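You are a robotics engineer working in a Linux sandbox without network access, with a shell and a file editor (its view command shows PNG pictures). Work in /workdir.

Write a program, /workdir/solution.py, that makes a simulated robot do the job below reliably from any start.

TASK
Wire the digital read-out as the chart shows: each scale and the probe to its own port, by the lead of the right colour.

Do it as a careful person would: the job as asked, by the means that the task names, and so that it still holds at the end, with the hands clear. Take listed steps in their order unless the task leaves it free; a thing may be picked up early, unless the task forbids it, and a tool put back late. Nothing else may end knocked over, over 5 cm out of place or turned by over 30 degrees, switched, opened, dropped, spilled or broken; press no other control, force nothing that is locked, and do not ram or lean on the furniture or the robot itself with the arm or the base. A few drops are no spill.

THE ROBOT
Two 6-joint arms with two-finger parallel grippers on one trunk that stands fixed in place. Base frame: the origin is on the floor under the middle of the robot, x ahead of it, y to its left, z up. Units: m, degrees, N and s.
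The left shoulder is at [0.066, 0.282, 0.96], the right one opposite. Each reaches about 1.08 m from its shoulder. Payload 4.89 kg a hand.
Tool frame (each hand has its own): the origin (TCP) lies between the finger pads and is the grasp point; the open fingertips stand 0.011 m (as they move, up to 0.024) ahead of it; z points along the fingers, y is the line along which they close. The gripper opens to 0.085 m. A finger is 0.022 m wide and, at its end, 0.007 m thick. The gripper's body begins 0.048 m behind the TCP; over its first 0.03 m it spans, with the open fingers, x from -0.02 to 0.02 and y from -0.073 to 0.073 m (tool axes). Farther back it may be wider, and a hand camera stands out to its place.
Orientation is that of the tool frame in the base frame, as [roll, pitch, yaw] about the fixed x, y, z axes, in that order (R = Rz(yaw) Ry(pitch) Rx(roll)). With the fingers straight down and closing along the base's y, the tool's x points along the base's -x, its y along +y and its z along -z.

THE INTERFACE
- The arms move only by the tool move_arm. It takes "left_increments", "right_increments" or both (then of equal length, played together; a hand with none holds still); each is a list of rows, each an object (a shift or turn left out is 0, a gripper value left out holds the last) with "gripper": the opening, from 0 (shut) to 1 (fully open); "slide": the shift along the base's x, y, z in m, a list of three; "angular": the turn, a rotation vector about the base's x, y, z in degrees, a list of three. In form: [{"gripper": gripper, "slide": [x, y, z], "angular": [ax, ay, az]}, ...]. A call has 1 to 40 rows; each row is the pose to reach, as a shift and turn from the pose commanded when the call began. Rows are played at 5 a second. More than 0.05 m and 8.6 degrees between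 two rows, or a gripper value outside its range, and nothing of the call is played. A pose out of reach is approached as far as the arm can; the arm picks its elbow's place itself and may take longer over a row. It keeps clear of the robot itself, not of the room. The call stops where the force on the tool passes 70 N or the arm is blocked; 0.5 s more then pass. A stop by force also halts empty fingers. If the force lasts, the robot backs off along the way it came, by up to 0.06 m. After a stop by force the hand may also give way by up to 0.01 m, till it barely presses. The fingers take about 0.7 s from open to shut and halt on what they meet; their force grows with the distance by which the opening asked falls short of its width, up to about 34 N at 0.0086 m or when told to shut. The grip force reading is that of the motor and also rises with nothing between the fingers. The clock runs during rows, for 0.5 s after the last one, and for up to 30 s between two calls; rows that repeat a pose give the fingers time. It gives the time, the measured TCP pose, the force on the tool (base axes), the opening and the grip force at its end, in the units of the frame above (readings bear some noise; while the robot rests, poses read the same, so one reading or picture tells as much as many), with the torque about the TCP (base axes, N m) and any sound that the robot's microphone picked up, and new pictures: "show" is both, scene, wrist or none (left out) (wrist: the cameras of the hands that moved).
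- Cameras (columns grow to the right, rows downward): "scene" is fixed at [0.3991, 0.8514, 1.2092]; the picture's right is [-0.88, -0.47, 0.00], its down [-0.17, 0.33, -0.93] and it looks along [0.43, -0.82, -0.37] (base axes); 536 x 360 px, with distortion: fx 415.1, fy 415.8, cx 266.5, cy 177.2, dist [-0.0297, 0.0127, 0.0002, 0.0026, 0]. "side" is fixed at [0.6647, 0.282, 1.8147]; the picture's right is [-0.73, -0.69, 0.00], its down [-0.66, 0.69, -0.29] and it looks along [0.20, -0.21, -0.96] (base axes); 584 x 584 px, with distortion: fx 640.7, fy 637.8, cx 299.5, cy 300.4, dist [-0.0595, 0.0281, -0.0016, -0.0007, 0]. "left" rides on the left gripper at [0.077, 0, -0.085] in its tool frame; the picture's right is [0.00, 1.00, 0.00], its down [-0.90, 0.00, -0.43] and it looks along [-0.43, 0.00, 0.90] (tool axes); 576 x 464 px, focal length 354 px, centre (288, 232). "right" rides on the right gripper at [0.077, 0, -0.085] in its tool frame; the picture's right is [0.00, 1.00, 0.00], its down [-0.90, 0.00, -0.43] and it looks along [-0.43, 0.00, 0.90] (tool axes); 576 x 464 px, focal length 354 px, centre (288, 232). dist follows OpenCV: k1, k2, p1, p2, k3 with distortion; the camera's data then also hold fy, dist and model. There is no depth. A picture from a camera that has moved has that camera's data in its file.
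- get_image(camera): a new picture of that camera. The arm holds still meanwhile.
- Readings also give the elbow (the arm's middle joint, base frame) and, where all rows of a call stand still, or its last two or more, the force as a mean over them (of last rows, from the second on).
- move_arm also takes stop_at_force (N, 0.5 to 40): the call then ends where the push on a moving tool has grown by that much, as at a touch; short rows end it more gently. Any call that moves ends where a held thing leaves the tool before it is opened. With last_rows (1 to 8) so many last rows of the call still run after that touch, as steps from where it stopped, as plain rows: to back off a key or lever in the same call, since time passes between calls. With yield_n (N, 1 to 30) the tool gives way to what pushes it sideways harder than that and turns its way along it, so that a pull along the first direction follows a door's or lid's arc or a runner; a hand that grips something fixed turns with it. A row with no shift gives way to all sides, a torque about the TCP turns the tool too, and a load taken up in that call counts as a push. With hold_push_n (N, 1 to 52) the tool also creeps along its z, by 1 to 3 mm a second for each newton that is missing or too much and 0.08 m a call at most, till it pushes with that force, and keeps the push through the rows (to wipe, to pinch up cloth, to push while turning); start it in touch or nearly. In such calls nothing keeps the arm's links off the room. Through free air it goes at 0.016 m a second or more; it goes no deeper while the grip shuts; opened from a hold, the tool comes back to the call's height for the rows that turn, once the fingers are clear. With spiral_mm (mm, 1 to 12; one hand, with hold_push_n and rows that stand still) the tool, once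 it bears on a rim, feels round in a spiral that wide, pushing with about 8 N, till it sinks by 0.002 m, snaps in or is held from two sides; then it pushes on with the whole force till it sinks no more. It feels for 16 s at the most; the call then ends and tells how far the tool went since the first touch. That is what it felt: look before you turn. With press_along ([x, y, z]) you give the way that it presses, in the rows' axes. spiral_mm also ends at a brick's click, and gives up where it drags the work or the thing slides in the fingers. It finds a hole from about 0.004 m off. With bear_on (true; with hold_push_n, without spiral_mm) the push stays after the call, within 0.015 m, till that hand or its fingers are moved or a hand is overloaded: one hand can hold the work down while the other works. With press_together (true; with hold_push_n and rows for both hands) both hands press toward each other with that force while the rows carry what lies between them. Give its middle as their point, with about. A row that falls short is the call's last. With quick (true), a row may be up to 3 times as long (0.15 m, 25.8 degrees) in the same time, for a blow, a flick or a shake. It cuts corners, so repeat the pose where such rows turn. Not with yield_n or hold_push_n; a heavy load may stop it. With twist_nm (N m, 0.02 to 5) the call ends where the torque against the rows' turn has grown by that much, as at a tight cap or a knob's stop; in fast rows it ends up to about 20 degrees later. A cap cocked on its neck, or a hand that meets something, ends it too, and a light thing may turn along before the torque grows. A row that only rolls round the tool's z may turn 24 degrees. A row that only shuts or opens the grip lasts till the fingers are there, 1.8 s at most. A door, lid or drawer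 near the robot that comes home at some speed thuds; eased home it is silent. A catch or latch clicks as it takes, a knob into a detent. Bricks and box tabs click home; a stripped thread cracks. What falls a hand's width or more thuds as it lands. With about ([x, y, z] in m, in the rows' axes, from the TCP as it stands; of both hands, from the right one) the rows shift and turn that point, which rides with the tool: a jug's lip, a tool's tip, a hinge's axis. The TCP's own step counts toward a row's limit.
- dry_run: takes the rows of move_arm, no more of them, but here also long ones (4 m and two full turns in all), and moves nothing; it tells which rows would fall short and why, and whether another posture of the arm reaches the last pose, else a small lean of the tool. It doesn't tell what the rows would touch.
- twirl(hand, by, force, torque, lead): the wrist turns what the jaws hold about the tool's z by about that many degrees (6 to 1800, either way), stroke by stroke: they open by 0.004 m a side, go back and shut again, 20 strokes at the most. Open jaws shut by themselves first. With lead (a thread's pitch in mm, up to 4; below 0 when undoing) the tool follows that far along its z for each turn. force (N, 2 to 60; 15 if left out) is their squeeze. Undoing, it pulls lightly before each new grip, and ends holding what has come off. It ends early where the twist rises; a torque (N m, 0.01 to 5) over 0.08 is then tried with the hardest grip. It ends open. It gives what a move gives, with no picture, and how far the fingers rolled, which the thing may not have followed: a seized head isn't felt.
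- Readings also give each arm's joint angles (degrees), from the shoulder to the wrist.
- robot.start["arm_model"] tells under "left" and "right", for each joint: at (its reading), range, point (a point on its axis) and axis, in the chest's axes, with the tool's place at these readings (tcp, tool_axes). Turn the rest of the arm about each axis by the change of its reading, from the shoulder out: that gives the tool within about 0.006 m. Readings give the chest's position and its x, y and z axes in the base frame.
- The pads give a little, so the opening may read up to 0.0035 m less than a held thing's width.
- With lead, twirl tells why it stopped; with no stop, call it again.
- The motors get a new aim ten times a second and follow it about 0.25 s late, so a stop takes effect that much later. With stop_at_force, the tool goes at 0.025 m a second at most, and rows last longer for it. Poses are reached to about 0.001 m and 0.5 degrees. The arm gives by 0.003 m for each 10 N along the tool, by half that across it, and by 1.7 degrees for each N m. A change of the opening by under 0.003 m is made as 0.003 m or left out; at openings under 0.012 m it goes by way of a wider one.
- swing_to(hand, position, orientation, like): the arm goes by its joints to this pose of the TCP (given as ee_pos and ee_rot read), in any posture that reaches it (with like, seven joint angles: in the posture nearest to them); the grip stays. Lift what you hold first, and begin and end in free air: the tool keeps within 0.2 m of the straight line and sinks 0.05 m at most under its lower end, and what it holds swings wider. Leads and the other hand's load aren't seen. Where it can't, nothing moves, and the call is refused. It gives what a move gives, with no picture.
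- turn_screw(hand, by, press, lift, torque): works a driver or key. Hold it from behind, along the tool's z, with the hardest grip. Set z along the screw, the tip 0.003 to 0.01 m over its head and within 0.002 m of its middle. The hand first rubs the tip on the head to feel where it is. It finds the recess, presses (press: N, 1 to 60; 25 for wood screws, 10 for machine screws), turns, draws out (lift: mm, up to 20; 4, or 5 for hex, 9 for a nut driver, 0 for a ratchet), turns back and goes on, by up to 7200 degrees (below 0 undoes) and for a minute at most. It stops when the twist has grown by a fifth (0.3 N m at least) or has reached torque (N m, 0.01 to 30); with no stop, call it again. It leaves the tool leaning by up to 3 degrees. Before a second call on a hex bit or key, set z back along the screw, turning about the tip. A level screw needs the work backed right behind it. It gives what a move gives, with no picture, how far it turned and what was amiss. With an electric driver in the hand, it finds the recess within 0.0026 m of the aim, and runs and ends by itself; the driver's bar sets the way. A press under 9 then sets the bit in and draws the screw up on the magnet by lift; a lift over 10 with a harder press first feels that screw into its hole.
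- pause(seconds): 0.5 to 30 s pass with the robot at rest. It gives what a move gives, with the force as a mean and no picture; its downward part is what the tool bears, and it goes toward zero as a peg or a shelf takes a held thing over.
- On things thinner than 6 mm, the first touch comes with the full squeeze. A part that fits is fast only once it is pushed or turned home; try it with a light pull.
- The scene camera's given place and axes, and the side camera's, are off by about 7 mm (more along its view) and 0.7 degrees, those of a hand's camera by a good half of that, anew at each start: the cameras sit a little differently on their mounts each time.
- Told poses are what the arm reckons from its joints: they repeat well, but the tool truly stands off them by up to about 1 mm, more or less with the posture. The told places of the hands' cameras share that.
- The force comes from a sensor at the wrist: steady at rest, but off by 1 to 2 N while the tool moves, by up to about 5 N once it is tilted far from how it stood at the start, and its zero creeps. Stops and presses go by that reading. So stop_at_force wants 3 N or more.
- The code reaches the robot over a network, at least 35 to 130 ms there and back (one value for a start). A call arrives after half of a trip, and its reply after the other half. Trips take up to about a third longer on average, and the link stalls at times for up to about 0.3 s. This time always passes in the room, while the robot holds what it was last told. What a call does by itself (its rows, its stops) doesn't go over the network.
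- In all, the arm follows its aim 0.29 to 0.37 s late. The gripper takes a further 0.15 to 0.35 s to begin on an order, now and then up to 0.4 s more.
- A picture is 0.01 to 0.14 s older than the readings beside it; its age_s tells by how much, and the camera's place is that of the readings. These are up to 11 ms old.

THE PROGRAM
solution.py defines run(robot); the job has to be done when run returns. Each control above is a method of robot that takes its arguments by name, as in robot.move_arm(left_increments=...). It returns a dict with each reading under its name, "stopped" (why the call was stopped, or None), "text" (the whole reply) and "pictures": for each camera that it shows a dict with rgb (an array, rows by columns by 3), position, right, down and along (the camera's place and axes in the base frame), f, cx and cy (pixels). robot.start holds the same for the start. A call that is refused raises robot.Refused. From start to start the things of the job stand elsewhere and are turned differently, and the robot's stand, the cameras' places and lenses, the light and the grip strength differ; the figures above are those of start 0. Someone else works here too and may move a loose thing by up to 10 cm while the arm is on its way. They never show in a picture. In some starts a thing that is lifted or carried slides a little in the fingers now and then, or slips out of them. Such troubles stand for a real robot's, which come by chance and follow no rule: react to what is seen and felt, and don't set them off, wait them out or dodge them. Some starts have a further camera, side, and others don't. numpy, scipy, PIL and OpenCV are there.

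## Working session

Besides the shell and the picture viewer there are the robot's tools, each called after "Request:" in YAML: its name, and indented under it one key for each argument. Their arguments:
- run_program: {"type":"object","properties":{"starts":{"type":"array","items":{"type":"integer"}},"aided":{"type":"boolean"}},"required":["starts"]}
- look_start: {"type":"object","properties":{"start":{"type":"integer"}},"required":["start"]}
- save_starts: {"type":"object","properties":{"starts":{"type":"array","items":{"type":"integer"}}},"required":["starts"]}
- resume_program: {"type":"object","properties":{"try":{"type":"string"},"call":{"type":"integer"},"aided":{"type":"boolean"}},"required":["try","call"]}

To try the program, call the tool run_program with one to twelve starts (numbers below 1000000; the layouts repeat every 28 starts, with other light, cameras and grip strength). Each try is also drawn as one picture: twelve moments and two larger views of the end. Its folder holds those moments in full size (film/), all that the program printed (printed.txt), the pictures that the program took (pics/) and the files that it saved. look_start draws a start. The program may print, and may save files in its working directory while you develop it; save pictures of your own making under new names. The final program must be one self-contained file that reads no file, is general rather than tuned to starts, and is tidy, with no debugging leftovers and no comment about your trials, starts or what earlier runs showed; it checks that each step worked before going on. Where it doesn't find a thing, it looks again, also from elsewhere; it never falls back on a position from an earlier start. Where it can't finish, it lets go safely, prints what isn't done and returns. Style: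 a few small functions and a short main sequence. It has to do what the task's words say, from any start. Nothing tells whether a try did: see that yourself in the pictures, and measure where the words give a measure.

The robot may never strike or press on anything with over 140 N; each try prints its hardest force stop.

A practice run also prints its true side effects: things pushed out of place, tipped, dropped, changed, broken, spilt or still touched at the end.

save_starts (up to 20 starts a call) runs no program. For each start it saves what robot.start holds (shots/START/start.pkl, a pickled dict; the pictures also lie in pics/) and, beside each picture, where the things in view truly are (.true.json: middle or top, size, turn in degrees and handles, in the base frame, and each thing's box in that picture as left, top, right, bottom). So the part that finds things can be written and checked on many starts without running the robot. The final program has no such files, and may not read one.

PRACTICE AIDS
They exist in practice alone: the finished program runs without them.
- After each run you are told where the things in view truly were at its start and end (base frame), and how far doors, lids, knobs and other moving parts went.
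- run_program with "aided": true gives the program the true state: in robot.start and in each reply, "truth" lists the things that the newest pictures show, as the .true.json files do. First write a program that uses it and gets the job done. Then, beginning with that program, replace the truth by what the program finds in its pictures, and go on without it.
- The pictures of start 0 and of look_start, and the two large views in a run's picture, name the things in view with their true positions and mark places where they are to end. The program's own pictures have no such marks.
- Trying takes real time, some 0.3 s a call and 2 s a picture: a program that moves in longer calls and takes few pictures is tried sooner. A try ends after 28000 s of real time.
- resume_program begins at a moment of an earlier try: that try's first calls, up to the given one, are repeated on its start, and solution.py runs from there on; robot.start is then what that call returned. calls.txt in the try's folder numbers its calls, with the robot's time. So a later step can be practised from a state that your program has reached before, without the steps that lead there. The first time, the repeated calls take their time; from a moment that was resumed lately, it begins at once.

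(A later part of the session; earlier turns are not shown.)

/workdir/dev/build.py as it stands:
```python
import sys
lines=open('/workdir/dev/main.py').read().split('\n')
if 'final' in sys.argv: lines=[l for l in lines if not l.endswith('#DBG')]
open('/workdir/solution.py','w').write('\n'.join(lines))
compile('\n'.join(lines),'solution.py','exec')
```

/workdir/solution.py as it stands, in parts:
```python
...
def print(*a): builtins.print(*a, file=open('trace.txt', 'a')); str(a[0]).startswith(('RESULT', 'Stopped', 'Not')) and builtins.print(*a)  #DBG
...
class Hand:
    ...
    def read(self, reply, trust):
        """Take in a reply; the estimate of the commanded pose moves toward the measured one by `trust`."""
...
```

```bash
cd /workdir && python dev/build.py final && wc -l solution.py && awk 'length>120' solution.py; grep -n "DBG\|print(\|open(\|pickle\|truth\|mark(\|import " solution.py; grep -n "#" solution.py | cut -c1-140; python -m pyflakes solution.py 2>&1 | head; python - <<'EOF'
import ast,re
s=open('/workdir/solution.py').read(); t=ast.parse(s)
names=[n.name for n in ast.walk(t) if isinstance(n,(ast.FunctionDef,ast.ClassDef))]
for n in t.body:
    if isinstance(n,ast.Assign):
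        names+=[x.id for x in ast.walk(n.targets[0]) if isinstance(x,ast.Name)]
print('unused',[n for n in names if len(re.findall(r'\b%s\b'%n,s))<2])
print('longest',sorted(((n.end_lineno-n.lineno+1,n.name) for n in ast.walk(t) if isinstance(n,ast.FunctionDef)),reverse=True)[:5])
EOF
sed -n '/^def next_to_spread/,/^def clear_spot/p;/^def set_up/,$p' solution.py
```

```text
976 solution.py
6:from collections import Counter, namedtuple
7:from functools import lru_cache
8:from itertools import product
9:from operator import itemgetter
11:import cv2
12:import numpy as np
13:from scipy.optimize import least_squares, minimize
14:from scipy.spatial.transform import Rotation
969:        print('All four leads are connected as the chart shows.')
972:        print(f'Not finished, {reason}. No plug is home in: {", ".join(missing)}.')
19:NAMES = ['X scale', 'Y scale', 'X port', 'Y port', 'Z port', 'probe port', 'Z scale', 'probe']  # left to right
20:CHART_ROWS = [(0, 2), (1, 3), (6, 4), (7, 5)]  # device and port of each row, from the top
21:ORDER = (2, 5, 3, 4, 1, 6, 0, 7)  # filled in this order, no socket's cord comes to lie over a loose plug
22:COLOURS = {'red': (3, 15, 0.55, 0.13), 'green': (120, 40, 0.35, 0.16),  # hue, its spread, least saturation and value
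28:PLUG_TIP, PLUG_TAIL, SEATED = 0.0345, 0.027, 0.0222  # from the body's middle to tip, tail and socket
32:GIVE, PUSH_STEP = 0.0003, 0.003  # the arm gives by GIVE for each newton
43:# ---------------------------------------------------------------- geometry
94:# ---------------------------------------------------------------- pictures and hands
213:# ---------------------------------------------------------------- sockets and chart
340:            return sorted(rows, key=rows.get, reverse=True)  # this camera sees the chart upside down
344:# ---------------------------------------------------------------- leads and plugs in pictures
429:# ---------------------------------------------------------------- the bench and the room for the fingers
545:# ---------------------------------------------------------------- looking over the work
598:# ---------------------------------------------------------------- planning
685:# ---------------------------------------------------------------- handling
730:    if apart(held, plug.pos) > 0.1:  # held this far back, the lead can only be shifted as a whole
807:    for allowed, behind, opening in ((HOME / 2, 0.004, 0), (HOME, 0.03, 0.009)):  # by the body, then from behind it
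811:    if out is not None and out > HOME:  # something may be caught in front of it
889:        heights[heights < PLUG_RADIUS] *= tries < 6  # after many tries, let the fingers feel for cords in their way
904:# ---------------------------------------------------------------- the job
935:        if outer and tries[k, outer] > 1:  # it may be wound round the lead that the other hand drew last
python3.13: No module named pyflakes
unused ['run']
longest [(25, 'plug_in'), (22, 'clear_spot'), (19, 'adjust'), (18, 'survey'), (18, 'spread')]
def next_to_spread(hands, bench, tries):
    """The next outer plug to draw aside, or else inner plug to clear from the ports, with its device and target."""
    options = []
    for (k, _), plug in product(CHART_ROWS, bench.loose):
        hand = owner(hands, k)
        outward = hand.side * bench.left
        ahead, out = np.array([bench.ahead, outward]) @ (plug.pos - bench.origin)
        outer = plug.axis @ outward > 0
        if plug.colour == bench.wiring[k] and tries[k, outer] < 3 and (out < SPREAD - 0.06 if outer else ahead > -0.08):
            target = bench.origin + np.clip(ahead, -0.18, -0.1) * bench.ahead + (SPREAD if outer else 0.02) * outward
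            clear = bench.allows(bench.grasp(hand, plug.pos, plug.axis, 0), bench.heights(plug))
            nearest = min((apart(grasp.pose, plug.pos) for grasp in tug_grasps(hand, bench, plug)), default=0.5)
            options.append((tries[k, outer] - 3 * outer - 0.5 * clear + 2 * nearest - out, plug, k, outer, target))
    return min(options, key=first)[1:] if options else None


def plug_for(bench, k):
    """The loose plug that belongs in a socket, a lead's left end in its left socket; None if it is not in sight."""
    free = [j for j, colour in bench.wiring.items() if colour == bench.wiring[k] and j not in bench.seated]
    plugs = bench.loose_ends(bench.wiring[k])
    cord = bench.points[bench.leads[bench.wiring[k]] > 0] if len(plugs) < 2 else []
    for plug in plugs:
        middle = np.mean([*cord, *(end.pos for end in plugs)], axis=0)
        if k == (min(free) if plug.pos[1] >= middle[1] else max(free)):
            return plug


def next_to_fill(bench, tries):
    """The next empty socket. One that keeps failing waits, and a lost plug waits till its lead is plugged in."""
    def rank(k):
        return bool(bench.loose_ends(bench.wiring[k])) and not plug_for(bench, k), tries[k] // 3

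    return min((k for k in ORDER if k not in bench.seated), key=rank)


def tug_grasps(hand, bench, plug, in_sight=True):
    """The grasps with room for the fingers: on the body of a plug in sight, on its pin, then along its cord."""
    cord = bench.cord(plug)
    heights, flat = bench.heights(plug, cord), heading(bearing(plug.axis))
    places = [(plug.pos + d * flat, flat, rad(roll), PLUG_RADIUS, OPEN_PLUG)
              for roll in (0, 10, -10, 20, -20) for d in (0, 0.008, -0.008, 0.016) if in_sight]
    places += [(plug.pos + d * flat - (PLUG_RADIUS - PIN_RADIUS) * Z, flat, rad(roll), PIN_RADIUS, OPEN_CORD)
               for d in (PLUG_TIP + 0.002, PLUG_TIP + 0.005) for roll in (0, 10, -10, 20, -20) if in_sight]
    places += [(point, heading(bearing(axis) + rad(skew)), 0, CORD_RADIUS, opening) for point, axis in cord[:70]
               for skew, opening in ((0, OPEN_PLUG), (0, OPEN_CORD), (25, OPEN_PLUG), (-25, OPEN_PLUG))]
    grasps = [bench.grasp(hand, point, way * axis, 0, *rest)
              for point, axis, *rest in places for way in sorted((1, -1), key=lambda way: -way * axis[0])]
    return [grasp for grasp in grasps if bench.allows(grasp, heights)]


def clear_spot(bench, plug, grasp, target, taker):
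def set_up(hands):
    """Find and measure the sockets, and read from the chart which colour belongs in each."""
    rough = find_sockets(hands)
    left, right = [calibrate(hand, rough) for hand in hands]
    bench = Bench(np.vstack([left[:4], right[4:]]))
    reader = min(hands, key=lambda hand: np.linalg.norm(hand.base - bench.origin))
    for colour, row in zip(read_chart(reader, bench), CHART_ROWS):
        bench.wiring.update(dict.fromkeys(row, colour))
    return bench


def take_stock(hands, bench):
    """Survey the bench; a lead that has slid over its edge is hauled in before anything else is done."""
    survey(hands, bench)
    for colour, tries in product(COLOURS, range(3)):
        if bench.hangs_over(colour):
            haul_in(hands, bench, colour, tries)
            survey(hands, bench)


def spread(hands, bench):
    """Draw each lead lengthwise to its own side, so that no plug has to be carried across another lead."""
    tries, drawn = Counter(), {}
    take_stock(hands, bench)
    while job := next_to_spread(hands, bench, tries):
        plug, k, outer, target = job
        tries[k, outer] += 1
        hand = owner(hands, k)
        other = hands[hand is hands[0]]
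        if outer and tries[k, outer] > 1:  # it may be wound round the lead that the other hand drew last
            hold_down(hands, other, bench, drawn.get(other), away_from=plug.pos)
        _, plug = look_again(hands, hand, bench, plug)
        if plug:
            tug(hand, bench, plug, target, taker=hand)
            drawn[hand] = plug.colour
        if other.holds():
            let_go(other, bench)
        take_stock(hands, bench)


def connect(hands, bench):
    """Fill the sockets until a last close look finds all plugs home."""
    tries = Counter()
    for _ in range(MAX_ROUNDS):
        if len(bench.seated) < len(NAMES):
            k = next_to_fill(bench, tries)
            tries[k] += 1
            if plug := plug_for(bench, k):
                work_on(hands, bench, plug, k, tries[k])
            elif not secure(hands, bench, k):
                haul_in(hands, bench, bench.wiring[k], tries[k])
        elif all([secure(hands, bench, k) and bench.home[k] for k in range(len(NAMES))]):
            return
        take_stock(hands, bench)
    raise GiveUp('too many tries')


def run(robot):
    hands, bench = [Hand(robot, 'left'), Hand(robot, 'right')], None
    try:
        bench = set_up(hands)
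        spread(hands, bench)
        connect(hands, bench)
        print('All four leads are connected as the chart shows.')
    except (GiveUp, robot.Refused) as reason:
        missing = [name for k, name in enumerate(NAMES) if not (bench and bench.home.get(k))]
        print(f'Not finished, {reason}. No plug is home in: {", ".join(missing)}.')
    for hand in hands:
        if hand.holds():
            lay_down(hand, bench, hand.aim)
        hand.park()
```

```bash
cd /workdir && sed -i 's/# after many tries, let the fingers feel/# as a last resort, let the fingers feel/' dev/main.py && python dev/build.py final && awk 'length>120' solution.py && md5sum solution.py
```

```text
70a21151ebf0418ff715530ceef449b6  solution.py
```

Request:
run_program:
  starts: [76,78,79,80,81,83,84,85,89,90,91,189]

```text
start 76: the program ran to its end; ended at 892 s after 477 calls; force stops 0; side effects: none; picture: runs/038_start76/film.png
truly, at the start (base frame, m): red lead middle [0.761, 0.026, 0.743]; red plug middle [0.727, 0.282, 0.748], turned -178.0 degrees; red plug middle [0.773, -0.231, 0.748], turned -3.0 degrees; green lead middle [0.648, -0.018, 0.743]; green plug middle [0.636, 0.241, 0.748], turned 3.0 degrees; green plug middle [0.661, -0.276, 0.748], turned -178.0 degrees; blue lead middle [0.805, -0.127, 0.743]; blue plug middle [0.79, 0.132, 0.748], turned -177.0 degrees; blue plug middle [0.82, -0.385, 0.748], turned 4.0 degrees; yellow lead middle [0.71, -0.043, 0.743]; yellow plug middle [0.703, 0.214, 0.748], turned -178.0 degrees; yellow plug middle [0.724, -0.3, 0.748], turned 4.0 degrees
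truly, at the end (base frame, m): red lead middle [0.7, 0.18, 0.755]; red plug middle [0.83, 0.305, 0.774], turned -91.0 degrees; red plug middle [0.83, 0.058, 0.774], turned 92.0 degrees; green lead middle [0.694, 0.102, 0.756]; green plug middle [0.83, 0.195, 0.774], turned -89.0 degrees; green plug middle [0.83, 0.006, 0.774], turned 94.0 degrees; blue lead middle [0.694, -0.135, 0.756]; blue plug middle [0.83, -0.046, 0.774], turned -88.0 degrees; blue plug middle [0.83, -0.235, 0.774], turned -90.0 degrees; yellow lead middle [0.701, -0.218, 0.755]; yellow plug middle [0.83, -0.098, 0.774], turned -84.0 degrees; yellow plug middle [0.83, -0.345, 0.774], turned -53.0 degrees
All four leads are connected as the chart shows.

start 78: the program ran to its end; ended at 1067 s after 537 calls; force stops 0; side effects: none; picture: runs/038_start78/film.png
truly, at the start (base frame, m): red lead middle [0.733, 0.026, 0.743]; red plug middle [0.708, 0.284, 0.748], turned -174.0 degrees; red plug middle [0.748, -0.232, 0.748], turned 5.0 degrees; green lead middle [0.651, -0.107, 0.743]; green plug middle [0.656, 0.152, 0.748], turned -1.0 degrees; green plug middle [0.645, -0.366, 0.748], turned 178.0 degrees; blue lead middle [0.816, -0.058, 0.743]; blue plug middle [0.812, 0.201, 0.748], turned -179.0 degrees; blue plug middle [0.819, -0.317, 0.748], turned 1.0 degrees; yellow lead middle [0.733, -0.154, 0.746]; yellow plug middle [0.83, 0.083, 0.749], turned 172.0 degrees; yellow plug middle [0.696, -0.407, 0.748], turned -3.0 degrees
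truly, at the end (base frame, m): red lead middle [0.7, 0.181, 0.755]; red plug middle [0.83, 0.305, 0.774], turned -92.0 degrees; red plug middle [0.83, 0.058, 0.774], turned -170.0 degrees; green lead middle [0.694, 0.101, 0.756]; green plug middle [0.83, 0.195, 0.774], turned 87.0 degrees; green plug middle [0.83, 0.006, 0.774], turned 91.0 degrees; blue lead middle [0.693, -0.136, 0.756]; blue plug middle [0.83, -0.046, 0.774], turned -89.0 degrees; blue plug middle [0.83, -0.235, 0.774], turned -90.0 degrees; yellow lead middle [0.701, -0.218, 0.755]; yellow plug middle [0.83, -0.098, 0.774], turned 89.0 degrees; yellow plug middle [0.83, -0.345, 0.774], turned 89.0 degrees
All four leads are connected as the chart shows.

start 79: the program ran to its end; ended at 1028 s after 518 calls; force stops 0; side effects: none; picture: runs/038_start79/film.png
truly, at the start (base frame, m): red lead middle [0.746, 0.158, 0.743]; red plug middle [0.765, 0.416, 0.748], turned 176.0 degrees; red plug middle [0.727, -0.1, 0.748], turned -4.0 degrees; green lead middle [0.658, 0.195, 0.743]; green plug middle [0.642, 0.454, 0.748], turned 4.0 degrees; green plug middle [0.674, -0.063, 0.748], turned -177.0 degrees; blue lead middle [0.799, 0.098, 0.743]; blue plug middle [0.799, 0.357, 0.748], turned 180.0 degrees; blue plug middle [0.798, -0.161, 0.748], turned 0.0 degrees; yellow lead middle [0.71, -0.018, 0.743]; yellow plug middle [0.729, 0.241, 0.748], turned 176.0 degrees; yellow plug middle [0.691, -0.276, 0.748], turned -4.0 degrees
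truly, at the end (base frame, m): red lead middle [0.7, 0.281, 0.755]; red plug middle [0.83, 0.405, 0.774], turned -90.0 degrees; red plug middle [0.83, 0.158, 0.774], turned 102.0 degrees; green lead middle [0.694, 0.202, 0.756]; green plug middle [0.83, 0.295, 0.774], turned -90.0 degrees; green plug middle [0.83, 0.106, 0.774], turned 92.0 degrees; blue lead middle [0.693, -0.035, 0.756]; blue plug middle [0.83, 0.054, 0.774], turned -89.0 degrees; blue plug middle [0.83, -0.135, 0.774], turned -90.0 degrees; yellow lead middle [0.7, -0.118, 0.756]; yellow plug middle [0.83, 0.002, 0.774], turned -89.0 degrees; yellow plug middle [0.83, -0.245, 0.774], turned -90.0 degrees
All four leads are connected as the chart shows.

start 80: the program ran to its end; ended at 994 s after 500 calls; force stops 0; side effects: none; picture: runs/038_start80/film.png
truly, at the start (base frame, m): red lead middle [0.801, -0.122, 0.743]; red plug middle [0.826, 0.135, 0.748], turned -179.0 degrees; red plug middle [0.767, -0.379, 0.748], turned 170.0 degrees; green lead middle [0.651, -0.015, 0.743]; green plug middle [0.661, 0.244, 0.748], turned -2.0 degrees; green plug middle [0.641, -0.274, 0.748], turned 177.0 degrees; blue lead middle [0.778, -0.001, 0.743]; blue plug middle [0.773, 0.257, 0.748], turned -179.0 degrees; blue plug middle [0.788, -0.259, 0.748], turned 3.0 degrees; yellow lead middle [0.698, -0.134, 0.743]; yellow plug middle [0.696, 0.125, 0.748], turned -180.0 degrees; yellow plug middle [0.701, -0.393, 0.748], turned 1.0 degrees
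truly, at the end (base frame, m): red lead middle [0.7, 0.181, 0.755]; red plug middle [0.83, 0.305, 0.774], turned -90.0 degrees; red plug middle [0.83, 0.058, 0.774], turned 92.0 degrees; green lead middle [0.694, 0.102, 0.756]; green plug middle [0.83, 0.195, 0.774], turned -89.0 degrees; green plug middle [0.83, 0.006, 0.774], turned 94.0 degrees; blue lead middle [0.694, -0.137, 0.754]; blue plug middle [0.83, -0.046, 0.774], turned -89.0 degrees; blue plug middle [0.83, -0.235, 0.774], turned -91.0 degrees; yellow lead middle [0.7, -0.221, 0.756]; yellow plug middle [0.83, -0.098, 0.774], turned -85.0 degrees; yellow plug middle [0.83, -0.345, 0.774], turned -89.0 degrees
All four leads are connected as the chart shows.

start 81: the program ran to its end; ended at 1286 s after 629 calls; force stops 0; side effects: none; picture: runs/038_start81/film.png
truly, at the start (base frame, m): red lead middle [0.824, 0.057, 0.743]; red plug middle [0.8, 0.315, 0.748], turned 0.0 degrees; red plug middle [0.839, -0.2, 0.749], turned -82.0 degrees; green lead middle [0.698, -0.022, 0.743]; green plug middle [0.731, 0.235, 0.748], turned -7.0 degrees; green plug middle [0.665, -0.278, 0.748], turned 172.0 degrees; blue lead middle [0.821, -0.077, 0.745]; blue plug middle [0.875, 0.171, 0.748], turned -17.0 degrees; blue plug middle [0.8, -0.332, 0.748], turned 178.0 degrees; yellow lead middle [0.827, -0.14, 0.745]; yellow plug middle [0.777, 0.111, 0.748], turned -162.0 degrees; yellow plug middle [0.852, -0.394, 0.748], turned -5.0 degrees
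truly, at the end (base frame, m): red lead middle [0.75, 0.131, 0.755]; red plug middle [0.88, 0.255, 0.774], turned -90.0 degrees; red plug middle [0.88, 0.008, 0.774], turned 93.0 degrees; green lead middle [0.744, 0.052, 0.756]; green plug middle [0.88, 0.145, 0.774], turned -89.0 degrees; green plug middle [0.88, -0.044, 0.774], turned 103.0 degrees; blue lead middle [0.755, -0.224, 0.767]; blue plug middle [0.88, -0.096, 0.774], turned -90.0 degrees; blue plug middle [0.88, -0.285, 0.774], turned 90.0 degrees; yellow lead middle [0.754, -0.254, 0.758]; yellow plug middle [0.88, -0.148, 0.774], turned 93.0 degrees; yellow plug middle [0.88, -0.395, 0.774], turned -90.0 degrees
All four leads are connected as the chart shows.

start 83: the program ran to its end; ended at 1120 s after 549 calls; force stops 0; side effects: none; picture: runs/038_start83/film.png
truly, at the start (base frame, m): red lead middle [0.759, 0.009, 0.743]; red plug middle [0.764, 0.269, 0.748], turned 179.0 degrees; red plug middle [0.755, -0.249, 0.748], turned -1.0 degrees; green lead middle [0.686, 0.07, 0.744]; green plug middle [0.699, 0.326, 0.748], turned -175.0 degrees; green plug middle [0.614, -0.176, 0.748], turned -23.0 degrees; blue lead middle [0.807, -0.108, 0.743]; blue plug middle [0.817, 0.15, 0.748], turned 178.0 degrees; blue plug middle [0.796, -0.367, 0.748], turned -2.0 degrees; yellow lead middle [0.674, -0.055, 0.743]; yellow plug middle [0.632, 0.2, 0.748], turned -171.0 degrees; yellow plug middle [0.712, -0.311, 0.748], turned 9.0 degrees
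truly, at the end (base frame, m): red lead middle [0.7, 0.181, 0.755]; red plug middle [0.83, 0.305, 0.774], turned -91.0 degrees; red plug middle [0.83, 0.058, 0.774], turned 95.0 degrees; green lead middle [0.694, 0.102, 0.756]; green plug middle [0.83, 0.195, 0.774], turned -89.0 degrees; green plug middle [0.83, 0.006, 0.774], turned 95.0 degrees; blue lead middle [0.693, -0.136, 0.755]; blue plug middle [0.83, -0.046, 0.774], turned -86.0 degrees; blue plug middle [0.83, -0.235, 0.774], turned -90.0 degrees; yellow lead middle [0.7, -0.22, 0.756]; yellow plug middle [0.83, -0.098, 0.774], turned -87.0 degrees; yellow plug middle [0.83, -0.345, 0.774], turned 91.0 degrees
All four leads are connected as the chart shows.

start 84: the program ran to its end; ended at 1113 s after 548 calls; force stops 0; side effects: none; picture: runs/038_start84/film.png
truly, at the start (base frame, m): red lead middle [0.807, 0.221, 0.744]; red plug middle [0.864, 0.468, 0.748], turned -5.0 degrees; red plug middle [0.655, 0.027, 0.748], turned 127.0 degrees; green lead middle [0.702, -0.028, 0.743]; green plug middle [0.68, 0.23, 0.748], turned 8.0 degrees; green plug middle [0.724, -0.286, 0.748], turned -176.0 degrees; blue lead middle [0.863, 0.135, 0.744]; blue plug middle [0.812, 0.383, 0.748], turned 21.0 degrees; blue plug middle [0.863, -0.123, 0.748], turned -178.0 degrees; yellow lead middle [0.799, 0.049, 0.743]; yellow plug middle [0.757, 0.305, 0.748], turned -171.0 degrees; yellow plug middle [0.842, -0.207, 0.748], turned 10.0 degrees
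truly, at the end (base frame, m): red lead middle [0.75, 0.281, 0.755]; red plug middle [0.88, 0.405, 0.774], turned -89.0 degrees; red plug middle [0.88, 0.158, 0.774], turned 92.0 degrees; green lead middle [0.744, 0.201, 0.756]; green plug middle [0.88, 0.295, 0.774], turned -89.0 degrees; green plug middle [0.88, 0.106, 0.774], turned 92.0 degrees; blue lead middle [0.743, -0.035, 0.756]; blue plug middle [0.88, 0.054, 0.774], turned -89.0 degrees; blue plug middle [0.88, -0.135, 0.774], turned -90.0 degrees; yellow lead middle [0.751, -0.119, 0.755]; yellow plug middle [0.88, 0.002, 0.774], turned -82.0 degrees; yellow plug middle [0.88, -0.245, 0.774], turned 90.0 degrees
All four leads are connected as the chart shows.

start 85: the program ran to its end; ended at 1121 s after 552 calls; force stops 0; side effects: none; picture: runs/038_start85/film.png
truly, at the start (base frame, m): red lead middle [0.775, 0.029, 0.743]; red plug middle [0.804, 0.287, 0.748], turned 173.0 degrees; red plug middle [0.746, -0.228, 0.748], turned -6.0 degrees; green lead middle [0.678, -0.074, 0.748]; green plug middle [0.687, 0.184, 0.748], turned -178.0 degrees; green plug middle [0.661, -0.333, 0.748], turned -3.0 degrees; blue lead middle [0.796, -0.103, 0.743]; blue plug middle [0.779, 0.156, 0.748], turned -166.0 degrees; blue plug middle [0.813, -0.361, 0.748], turned 4.0 degrees; yellow lead middle [0.666, -0.061, 0.743]; yellow plug middle [0.616, 0.185, 0.748], turned -4.0 degrees; yellow plug middle [0.747, -0.303, 0.748], turned 12.0 degrees
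truly, at the end (base frame, m): red lead middle [0.7, 0.181, 0.755]; red plug middle [0.83, 0.305, 0.774], turned -90.0 degrees; red plug middle [0.83, 0.058, 0.774], turned 93.0 degrees; green lead middle [0.694, 0.102, 0.756]; green plug middle [0.83, 0.195, 0.774], turned -89.0 degrees; green plug middle [0.83, 0.006, 0.774], turned -152.0 degrees; blue lead middle [0.694, -0.137, 0.755]; blue plug middle [0.83, -0.046, 0.774], turned -89.0 degrees; blue plug middle [0.83, -0.235, 0.774], turned -91.0 degrees; yellow lead middle [0.7, -0.22, 0.756]; yellow plug middle [0.83, -0.098, 0.774], turned -77.0 degrees; yellow plug middle [0.83, -0.345, 0.774], turned -87.0 degrees
All four leads are connected as the chart shows.

start 89: the program ran to its end; ended at 1045 s after 548 calls; force stops 0; side effects: none; picture: runs/038_start89/film.png
truly, at the start (base frame, m): red lead middle [0.749, 0.056, 0.744]; red plug middle [0.749, 0.314, 0.748], turned -172.0 degrees; red plug middle [0.721, -0.201, 0.748], turned -5.0 degrees; green lead middle [0.631, -0.056, 0.743]; green plug middle [0.643, 0.202, 0.748], turned -2.0 degrees; green plug middle [0.619, -0.315, 0.748], turned 176.0 degrees; blue lead middle [0.783, -0.036, 0.743]; blue plug middle [0.798, 0.222, 0.748], turned 177.0 degrees; blue plug middle [0.769, -0.295, 0.748], turned -2.0 degrees; yellow lead middle [0.765, -0.178, 0.744]; yellow plug middle [0.713, 0.074, 0.748], turned -176.0 degrees; yellow plug middle [0.824, -0.429, 0.748], turned 6.0 degrees
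truly, at the end (base frame, m): red lead middle [0.7, 0.181, 0.755]; red plug middle [0.83, 0.305, 0.774], turned -90.0 degrees; red plug middle [0.83, 0.058, 0.774], turned 92.0 degrees; green lead middle [0.694, 0.102, 0.756]; green plug middle [0.83, 0.195, 0.774], turned -89.0 degrees; green plug middle [0.83, 0.006, 0.774], turned 96.0 degrees; blue lead middle [0.694, -0.137, 0.754]; blue plug middle [0.83, -0.046, 0.774], turned -89.0 degrees; blue plug middle [0.83, -0.235, 0.774], turned -91.0 degrees; yellow lead middle [0.7, -0.221, 0.756]; yellow plug middle [0.83, -0.098, 0.774], turned -86.0 degrees; yellow plug middle [0.83, -0.345, 0.774], turned -89.0 degrees
All four leads are connected as the chart shows.

start 90: the program ran to its end; ended at 1064 s after 530 calls; force stops 0; side effects: none; picture: runs/038_start90/film.png
truly, at the start (base frame, m): red lead middle [0.765, 0.024, 0.745]; red plug middle [0.732, 0.276, 0.748], turned -4.0 degrees; red plug middle [0.816, -0.227, 0.748], turned -175.0 degrees; green lead middle [0.622, -0.035, 0.743]; green plug middle [0.632, 0.224, 0.748], turned -2.0 degrees; green plug middle [0.612, -0.294, 0.748], turned 177.0 degrees; blue lead middle [0.783, -0.052, 0.747]; blue plug middle [0.801, 0.203, 0.748], turned 170.0 degrees; blue plug middle [0.861, -0.285, 0.75], turned 5.0 degrees; yellow lead middle [0.7, -0.177, 0.744]; yellow plug middle [0.744, 0.072, 0.753], turned -177.0 degrees; yellow plug middle [0.744, -0.427, 0.748], turned 18.0 degrees
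truly, at the end (base frame, m): red lead middle [0.7, 0.181, 0.755]; red plug middle [0.83, 0.305, 0.774], turned -91.0 degrees; red plug middle [0.83, 0.058, 0.774], turned 94.0 degrees; green lead middle [0.694, 0.102, 0.756]; green plug middle [0.83, 0.195, 0.774], turned -89.0 degrees; green plug middle [0.83, 0.006, 0.774], turned 96.0 degrees; blue lead middle [0.698, -0.155, 0.763]; blue plug middle [0.83, -0.046, 0.774], turned -90.0 degrees; blue plug middle [0.83, -0.235, 0.774], turned -90.0 degrees; yellow lead middle [0.7, -0.217, 0.756]; yellow plug middle [0.83, -0.098, 0.774], turned -80.0 degrees; yellow plug middle [0.83, -0.345, 0.774], turned -90.0 degrees
All four leads are connected as the chart shows.

start 91: the program ran to its end; ended at 1022 s after 521 calls; force stops 0; side effects: none; picture: runs/038_start91/film.png
truly, at the start (base frame, m): red lead middle [0.761, 0.097, 0.743]; red plug middle [0.755, 0.356, 0.748], turned -179.0 degrees; red plug middle [0.766, -0.162, 0.748], turned 1.0 degrees; green lead middle [0.676, -0.006, 0.745]; green plug middle [0.705, 0.247, 0.748], turned -171.0 degrees; green plug middle [0.632, -0.26, 0.748], turned -4.0 degrees; blue lead middle [0.799, -0.044, 0.743]; blue plug middle [0.8, 0.215, 0.748], turned 180.0 degrees; blue plug middle [0.798, -0.303, 0.748], turned 0.0 degrees; yellow lead middle [0.681, -0.008, 0.743]; yellow plug middle [0.646, 0.248, 0.748], turned -173.0 degrees; yellow plug middle [0.717, -0.264, 0.748], turned 8.0 degrees
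truly, at the end (base frame, m): red lead middle [0.7, 0.181, 0.755]; red plug middle [0.83, 0.305, 0.774], turned -90.0 degrees; red plug middle [0.83, 0.058, 0.774], turned 94.0 degrees; green lead middle [0.694, 0.102, 0.756]; green plug middle [0.83, 0.195, 0.774], turned -89.0 degrees; green plug middle [0.83, 0.006, 0.774], turned 92.0 degrees; blue lead middle [0.694, -0.137, 0.755]; blue plug middle [0.83, -0.046, 0.774], turned -88.0 degrees; blue plug middle [0.83, -0.235, 0.774], turned -91.0 degrees; yellow lead middle [0.701, -0.219, 0.756]; yellow plug middle [0.83, -0.098, 0.774], turned 81.0 degrees; yellow plug middle [0.83, -0.345, 0.774], turned 90.0 degrees
All four leads are connected as the chart shows.

start 189: the program ran to its end; ended at 1079 s after 535 calls; force stops 0; side effects: none; picture: runs/038_start189/film.png
truly, at the start (base frame, m): red lead middle [0.749, 0.08, 0.744]; red plug middle [0.712, 0.336, 0.748], turned -174.0 degrees; red plug middle [0.827, -0.166, 0.748], turned 21.0 degrees; green lead middle [0.666, 0.006, 0.743]; green plug middle [0.669, 0.265, 0.748], turned 0.0 degrees; green plug middle [0.662, -0.253, 0.748], turned 178.0 degrees; blue lead middle [0.811, 0.004, 0.743]; blue plug middle [0.816, 0.261, 0.748], turned 179.0 degrees; blue plug middle [0.811, -0.254, 0.748], turned -2.0 degrees; yellow lead middle [0.757, -0.129, 0.744]; yellow plug middle [0.82, 0.123, 0.748], turned -149.0 degrees; yellow plug middle [0.7, -0.382, 0.748], turned -12.0 degrees
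truly, at the end (base frame, m): red lead middle [0.7, 0.181, 0.755]; red plug middle [0.83, 0.305, 0.774], turned -90.0 degrees; red plug middle [0.83, 0.058, 0.774], turned 94.0 degrees; green lead middle [0.694, 0.102, 0.756]; green plug middle [0.83, 0.195, 0.774], turned -89.0 degrees; green plug middle [0.83, 0.006, 0.774], turned 95.0 degrees; blue lead middle [0.693, -0.137, 0.755]; blue plug middle [0.83, -0.046, 0.774], turned -89.0 degrees; blue plug middle [0.83, -0.235, 0.774], turned -91.0 degrees; yellow lead middle [0.7, -0.22, 0.757]; yellow plug middle [0.83, -0.098, 0.774], turned -89.0 degrees; yellow plug middle [0.83, -0.345, 0.774], turned -90.0 degrees
All four leads are connected as the chart shows.
```

View /workdir/runs/038_start78/film.png

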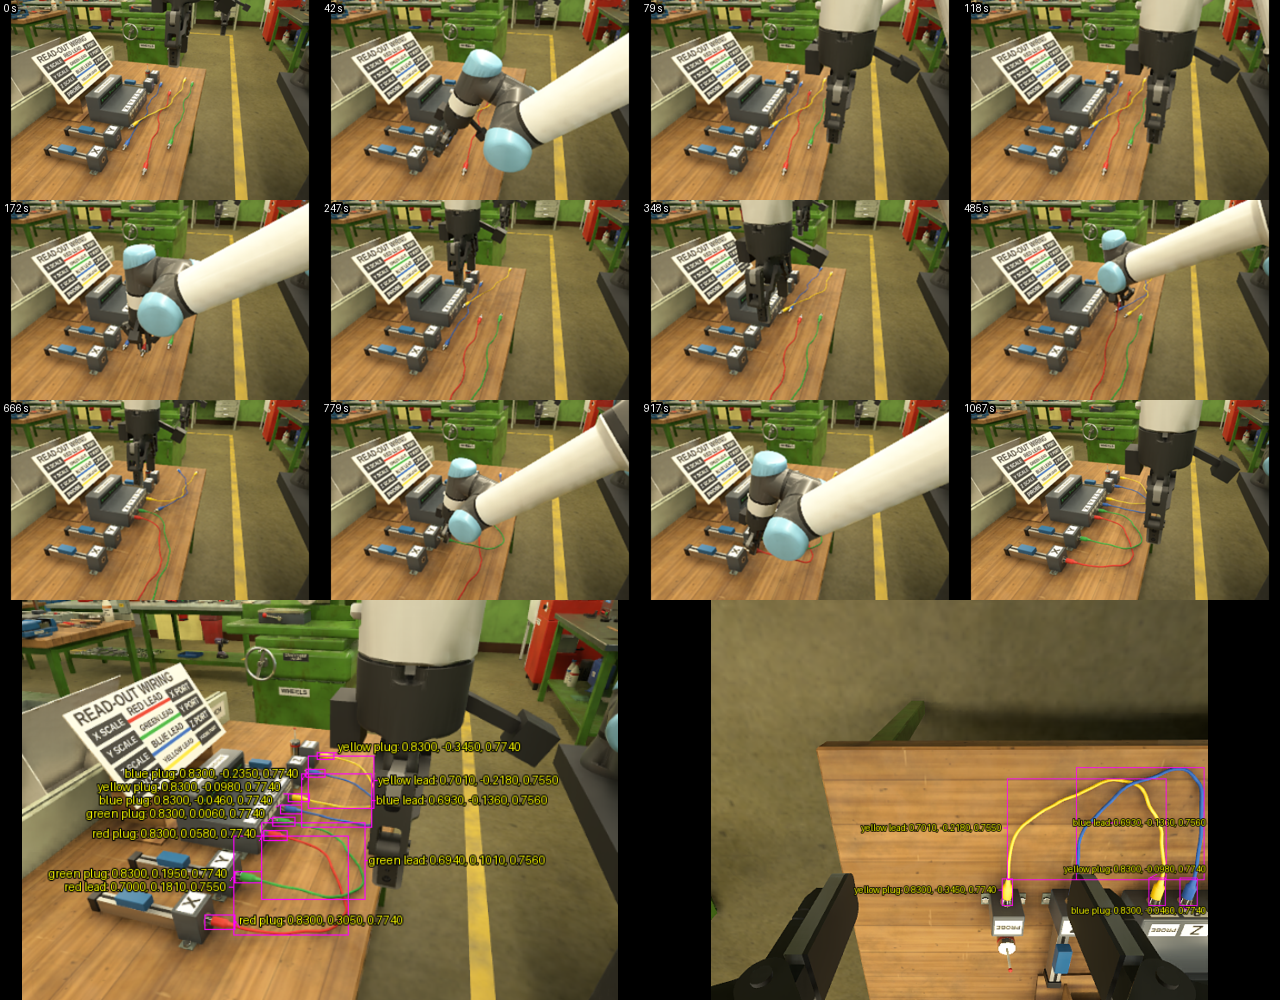

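```bash
cd /workdir && md5sum solution.py runs/038_start78/solution.py && python - <<'EOF'
import glob,cv2,numpy as np
rows=[]
for s in (78,85,81):
    f=sorted(glob.glob(f'runs/038_start{s}/pics/*.png'))
    print(s,len(f),[x.split('/')[-1] for x in f[-10:]])
    rows.append(np.hstack([cv2.imread(x)[::-1,::-1] for x in (f[-10],f[-9],f[-5])]))
cv2.imwrite('tmp/a.png',np.vstack(rows))
EOF
cat runs/038_start81/calls.txt | awk '{$1=$2=$3=""; print}' | sort | uniq -c | sort -rn | head
```

```text
70a21151ebf0418ff715530ceef449b6  solution.py
70a21151ebf0418ff715530ceef449b6  runs/038_start78/solution.py
78 127 ['566_left.png', '567_right.png', '570_left.png', '573_left.png', '576_left.png', '579_left.png', '582_right.png', '585_right.png', '588_right.png', '591_right.png']
85 126 ['581_left.png', '582_right.png', '585_left.png', '588_left.png', '591_left.png', '594_left.png', '598_right.png', '601_right.png', '604_right.png', '607_right.png']
81 146 ['660_left.png', '661_right.png', '664_left.png', '667_left.png', '670_left.png', '673_left.png', '676_right.png', '680_right.png', '683_right.png', '686_right.png']
    487    move_arm
    142    get_image
```

View /workdir/tmp/a.png

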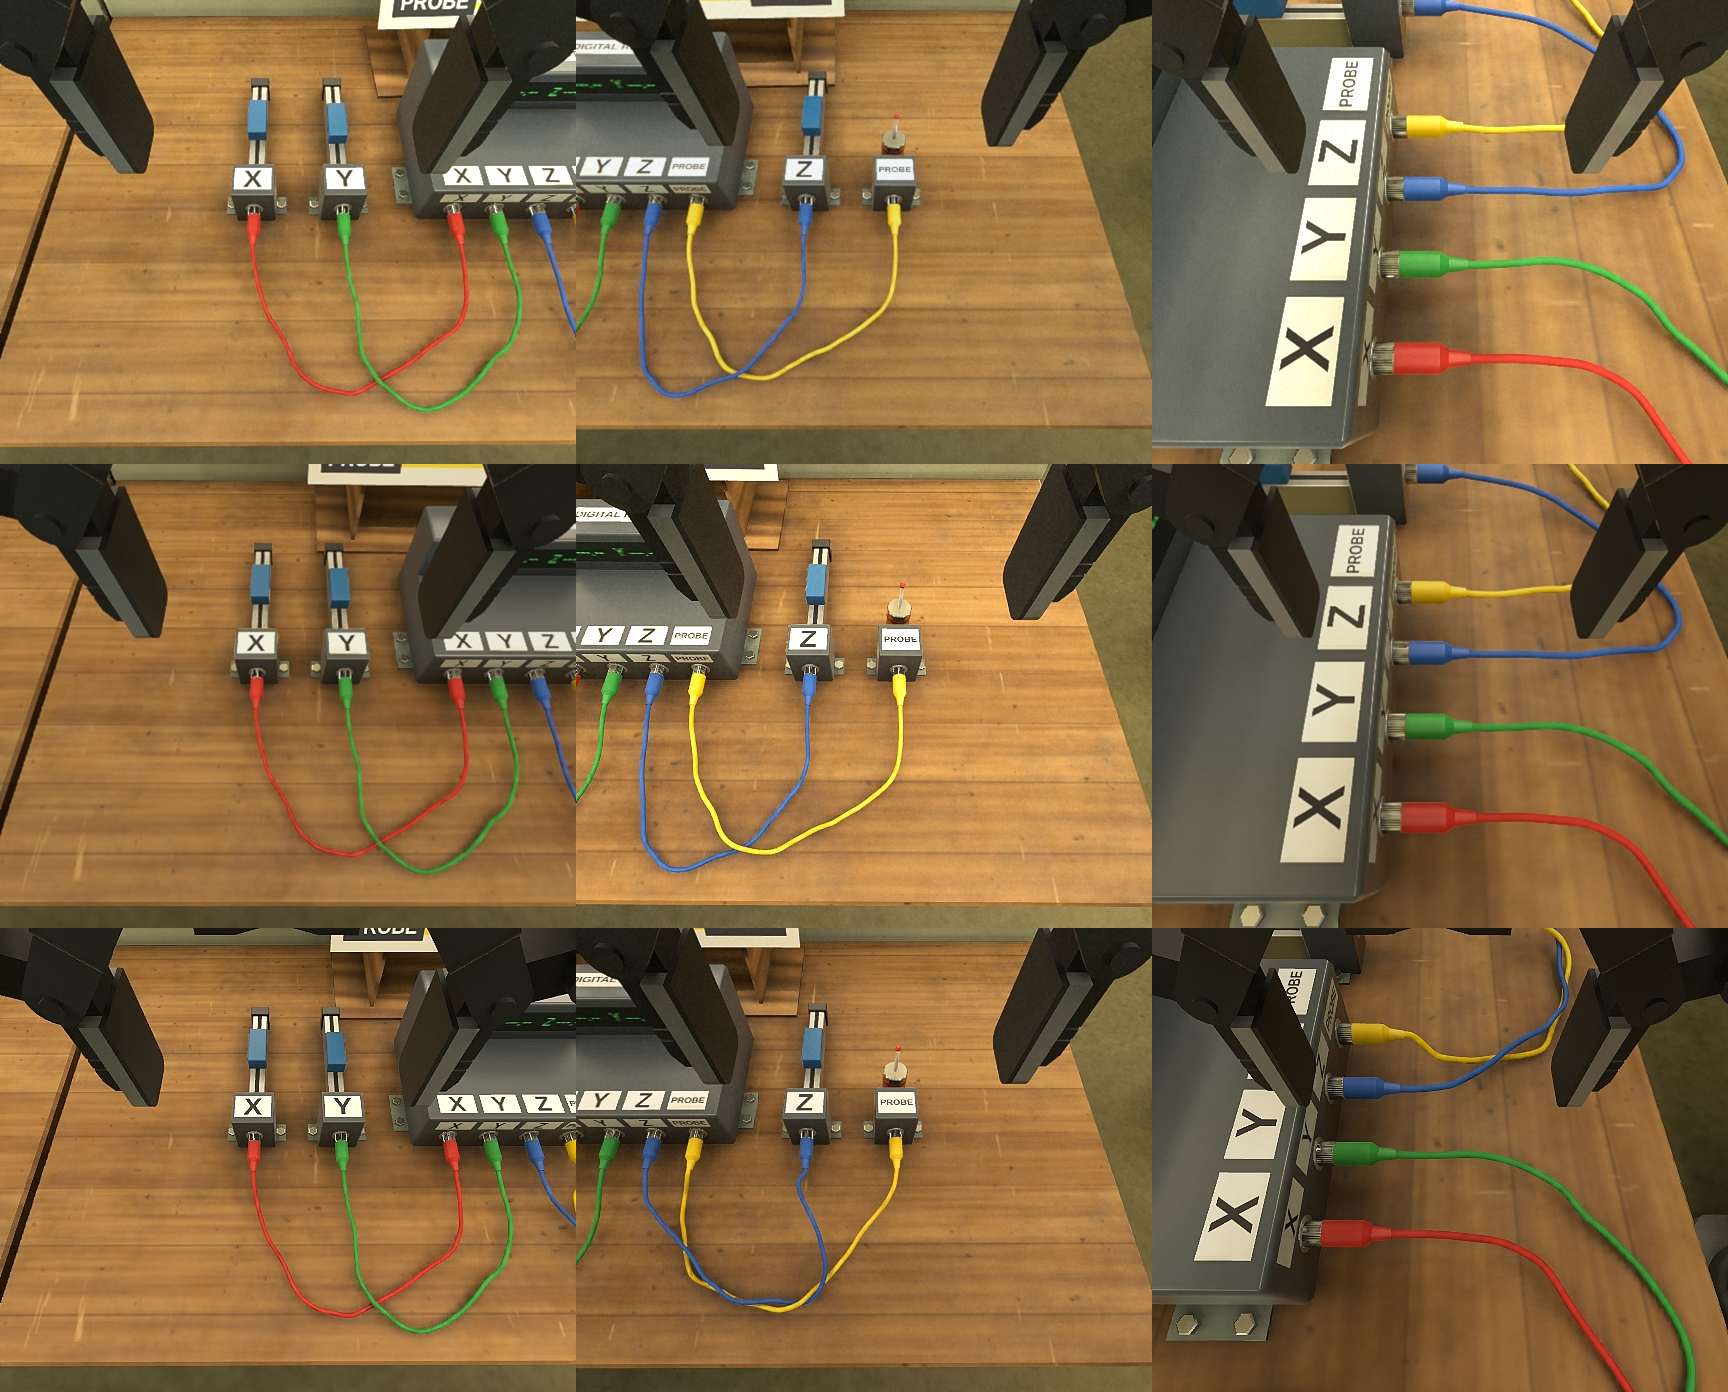

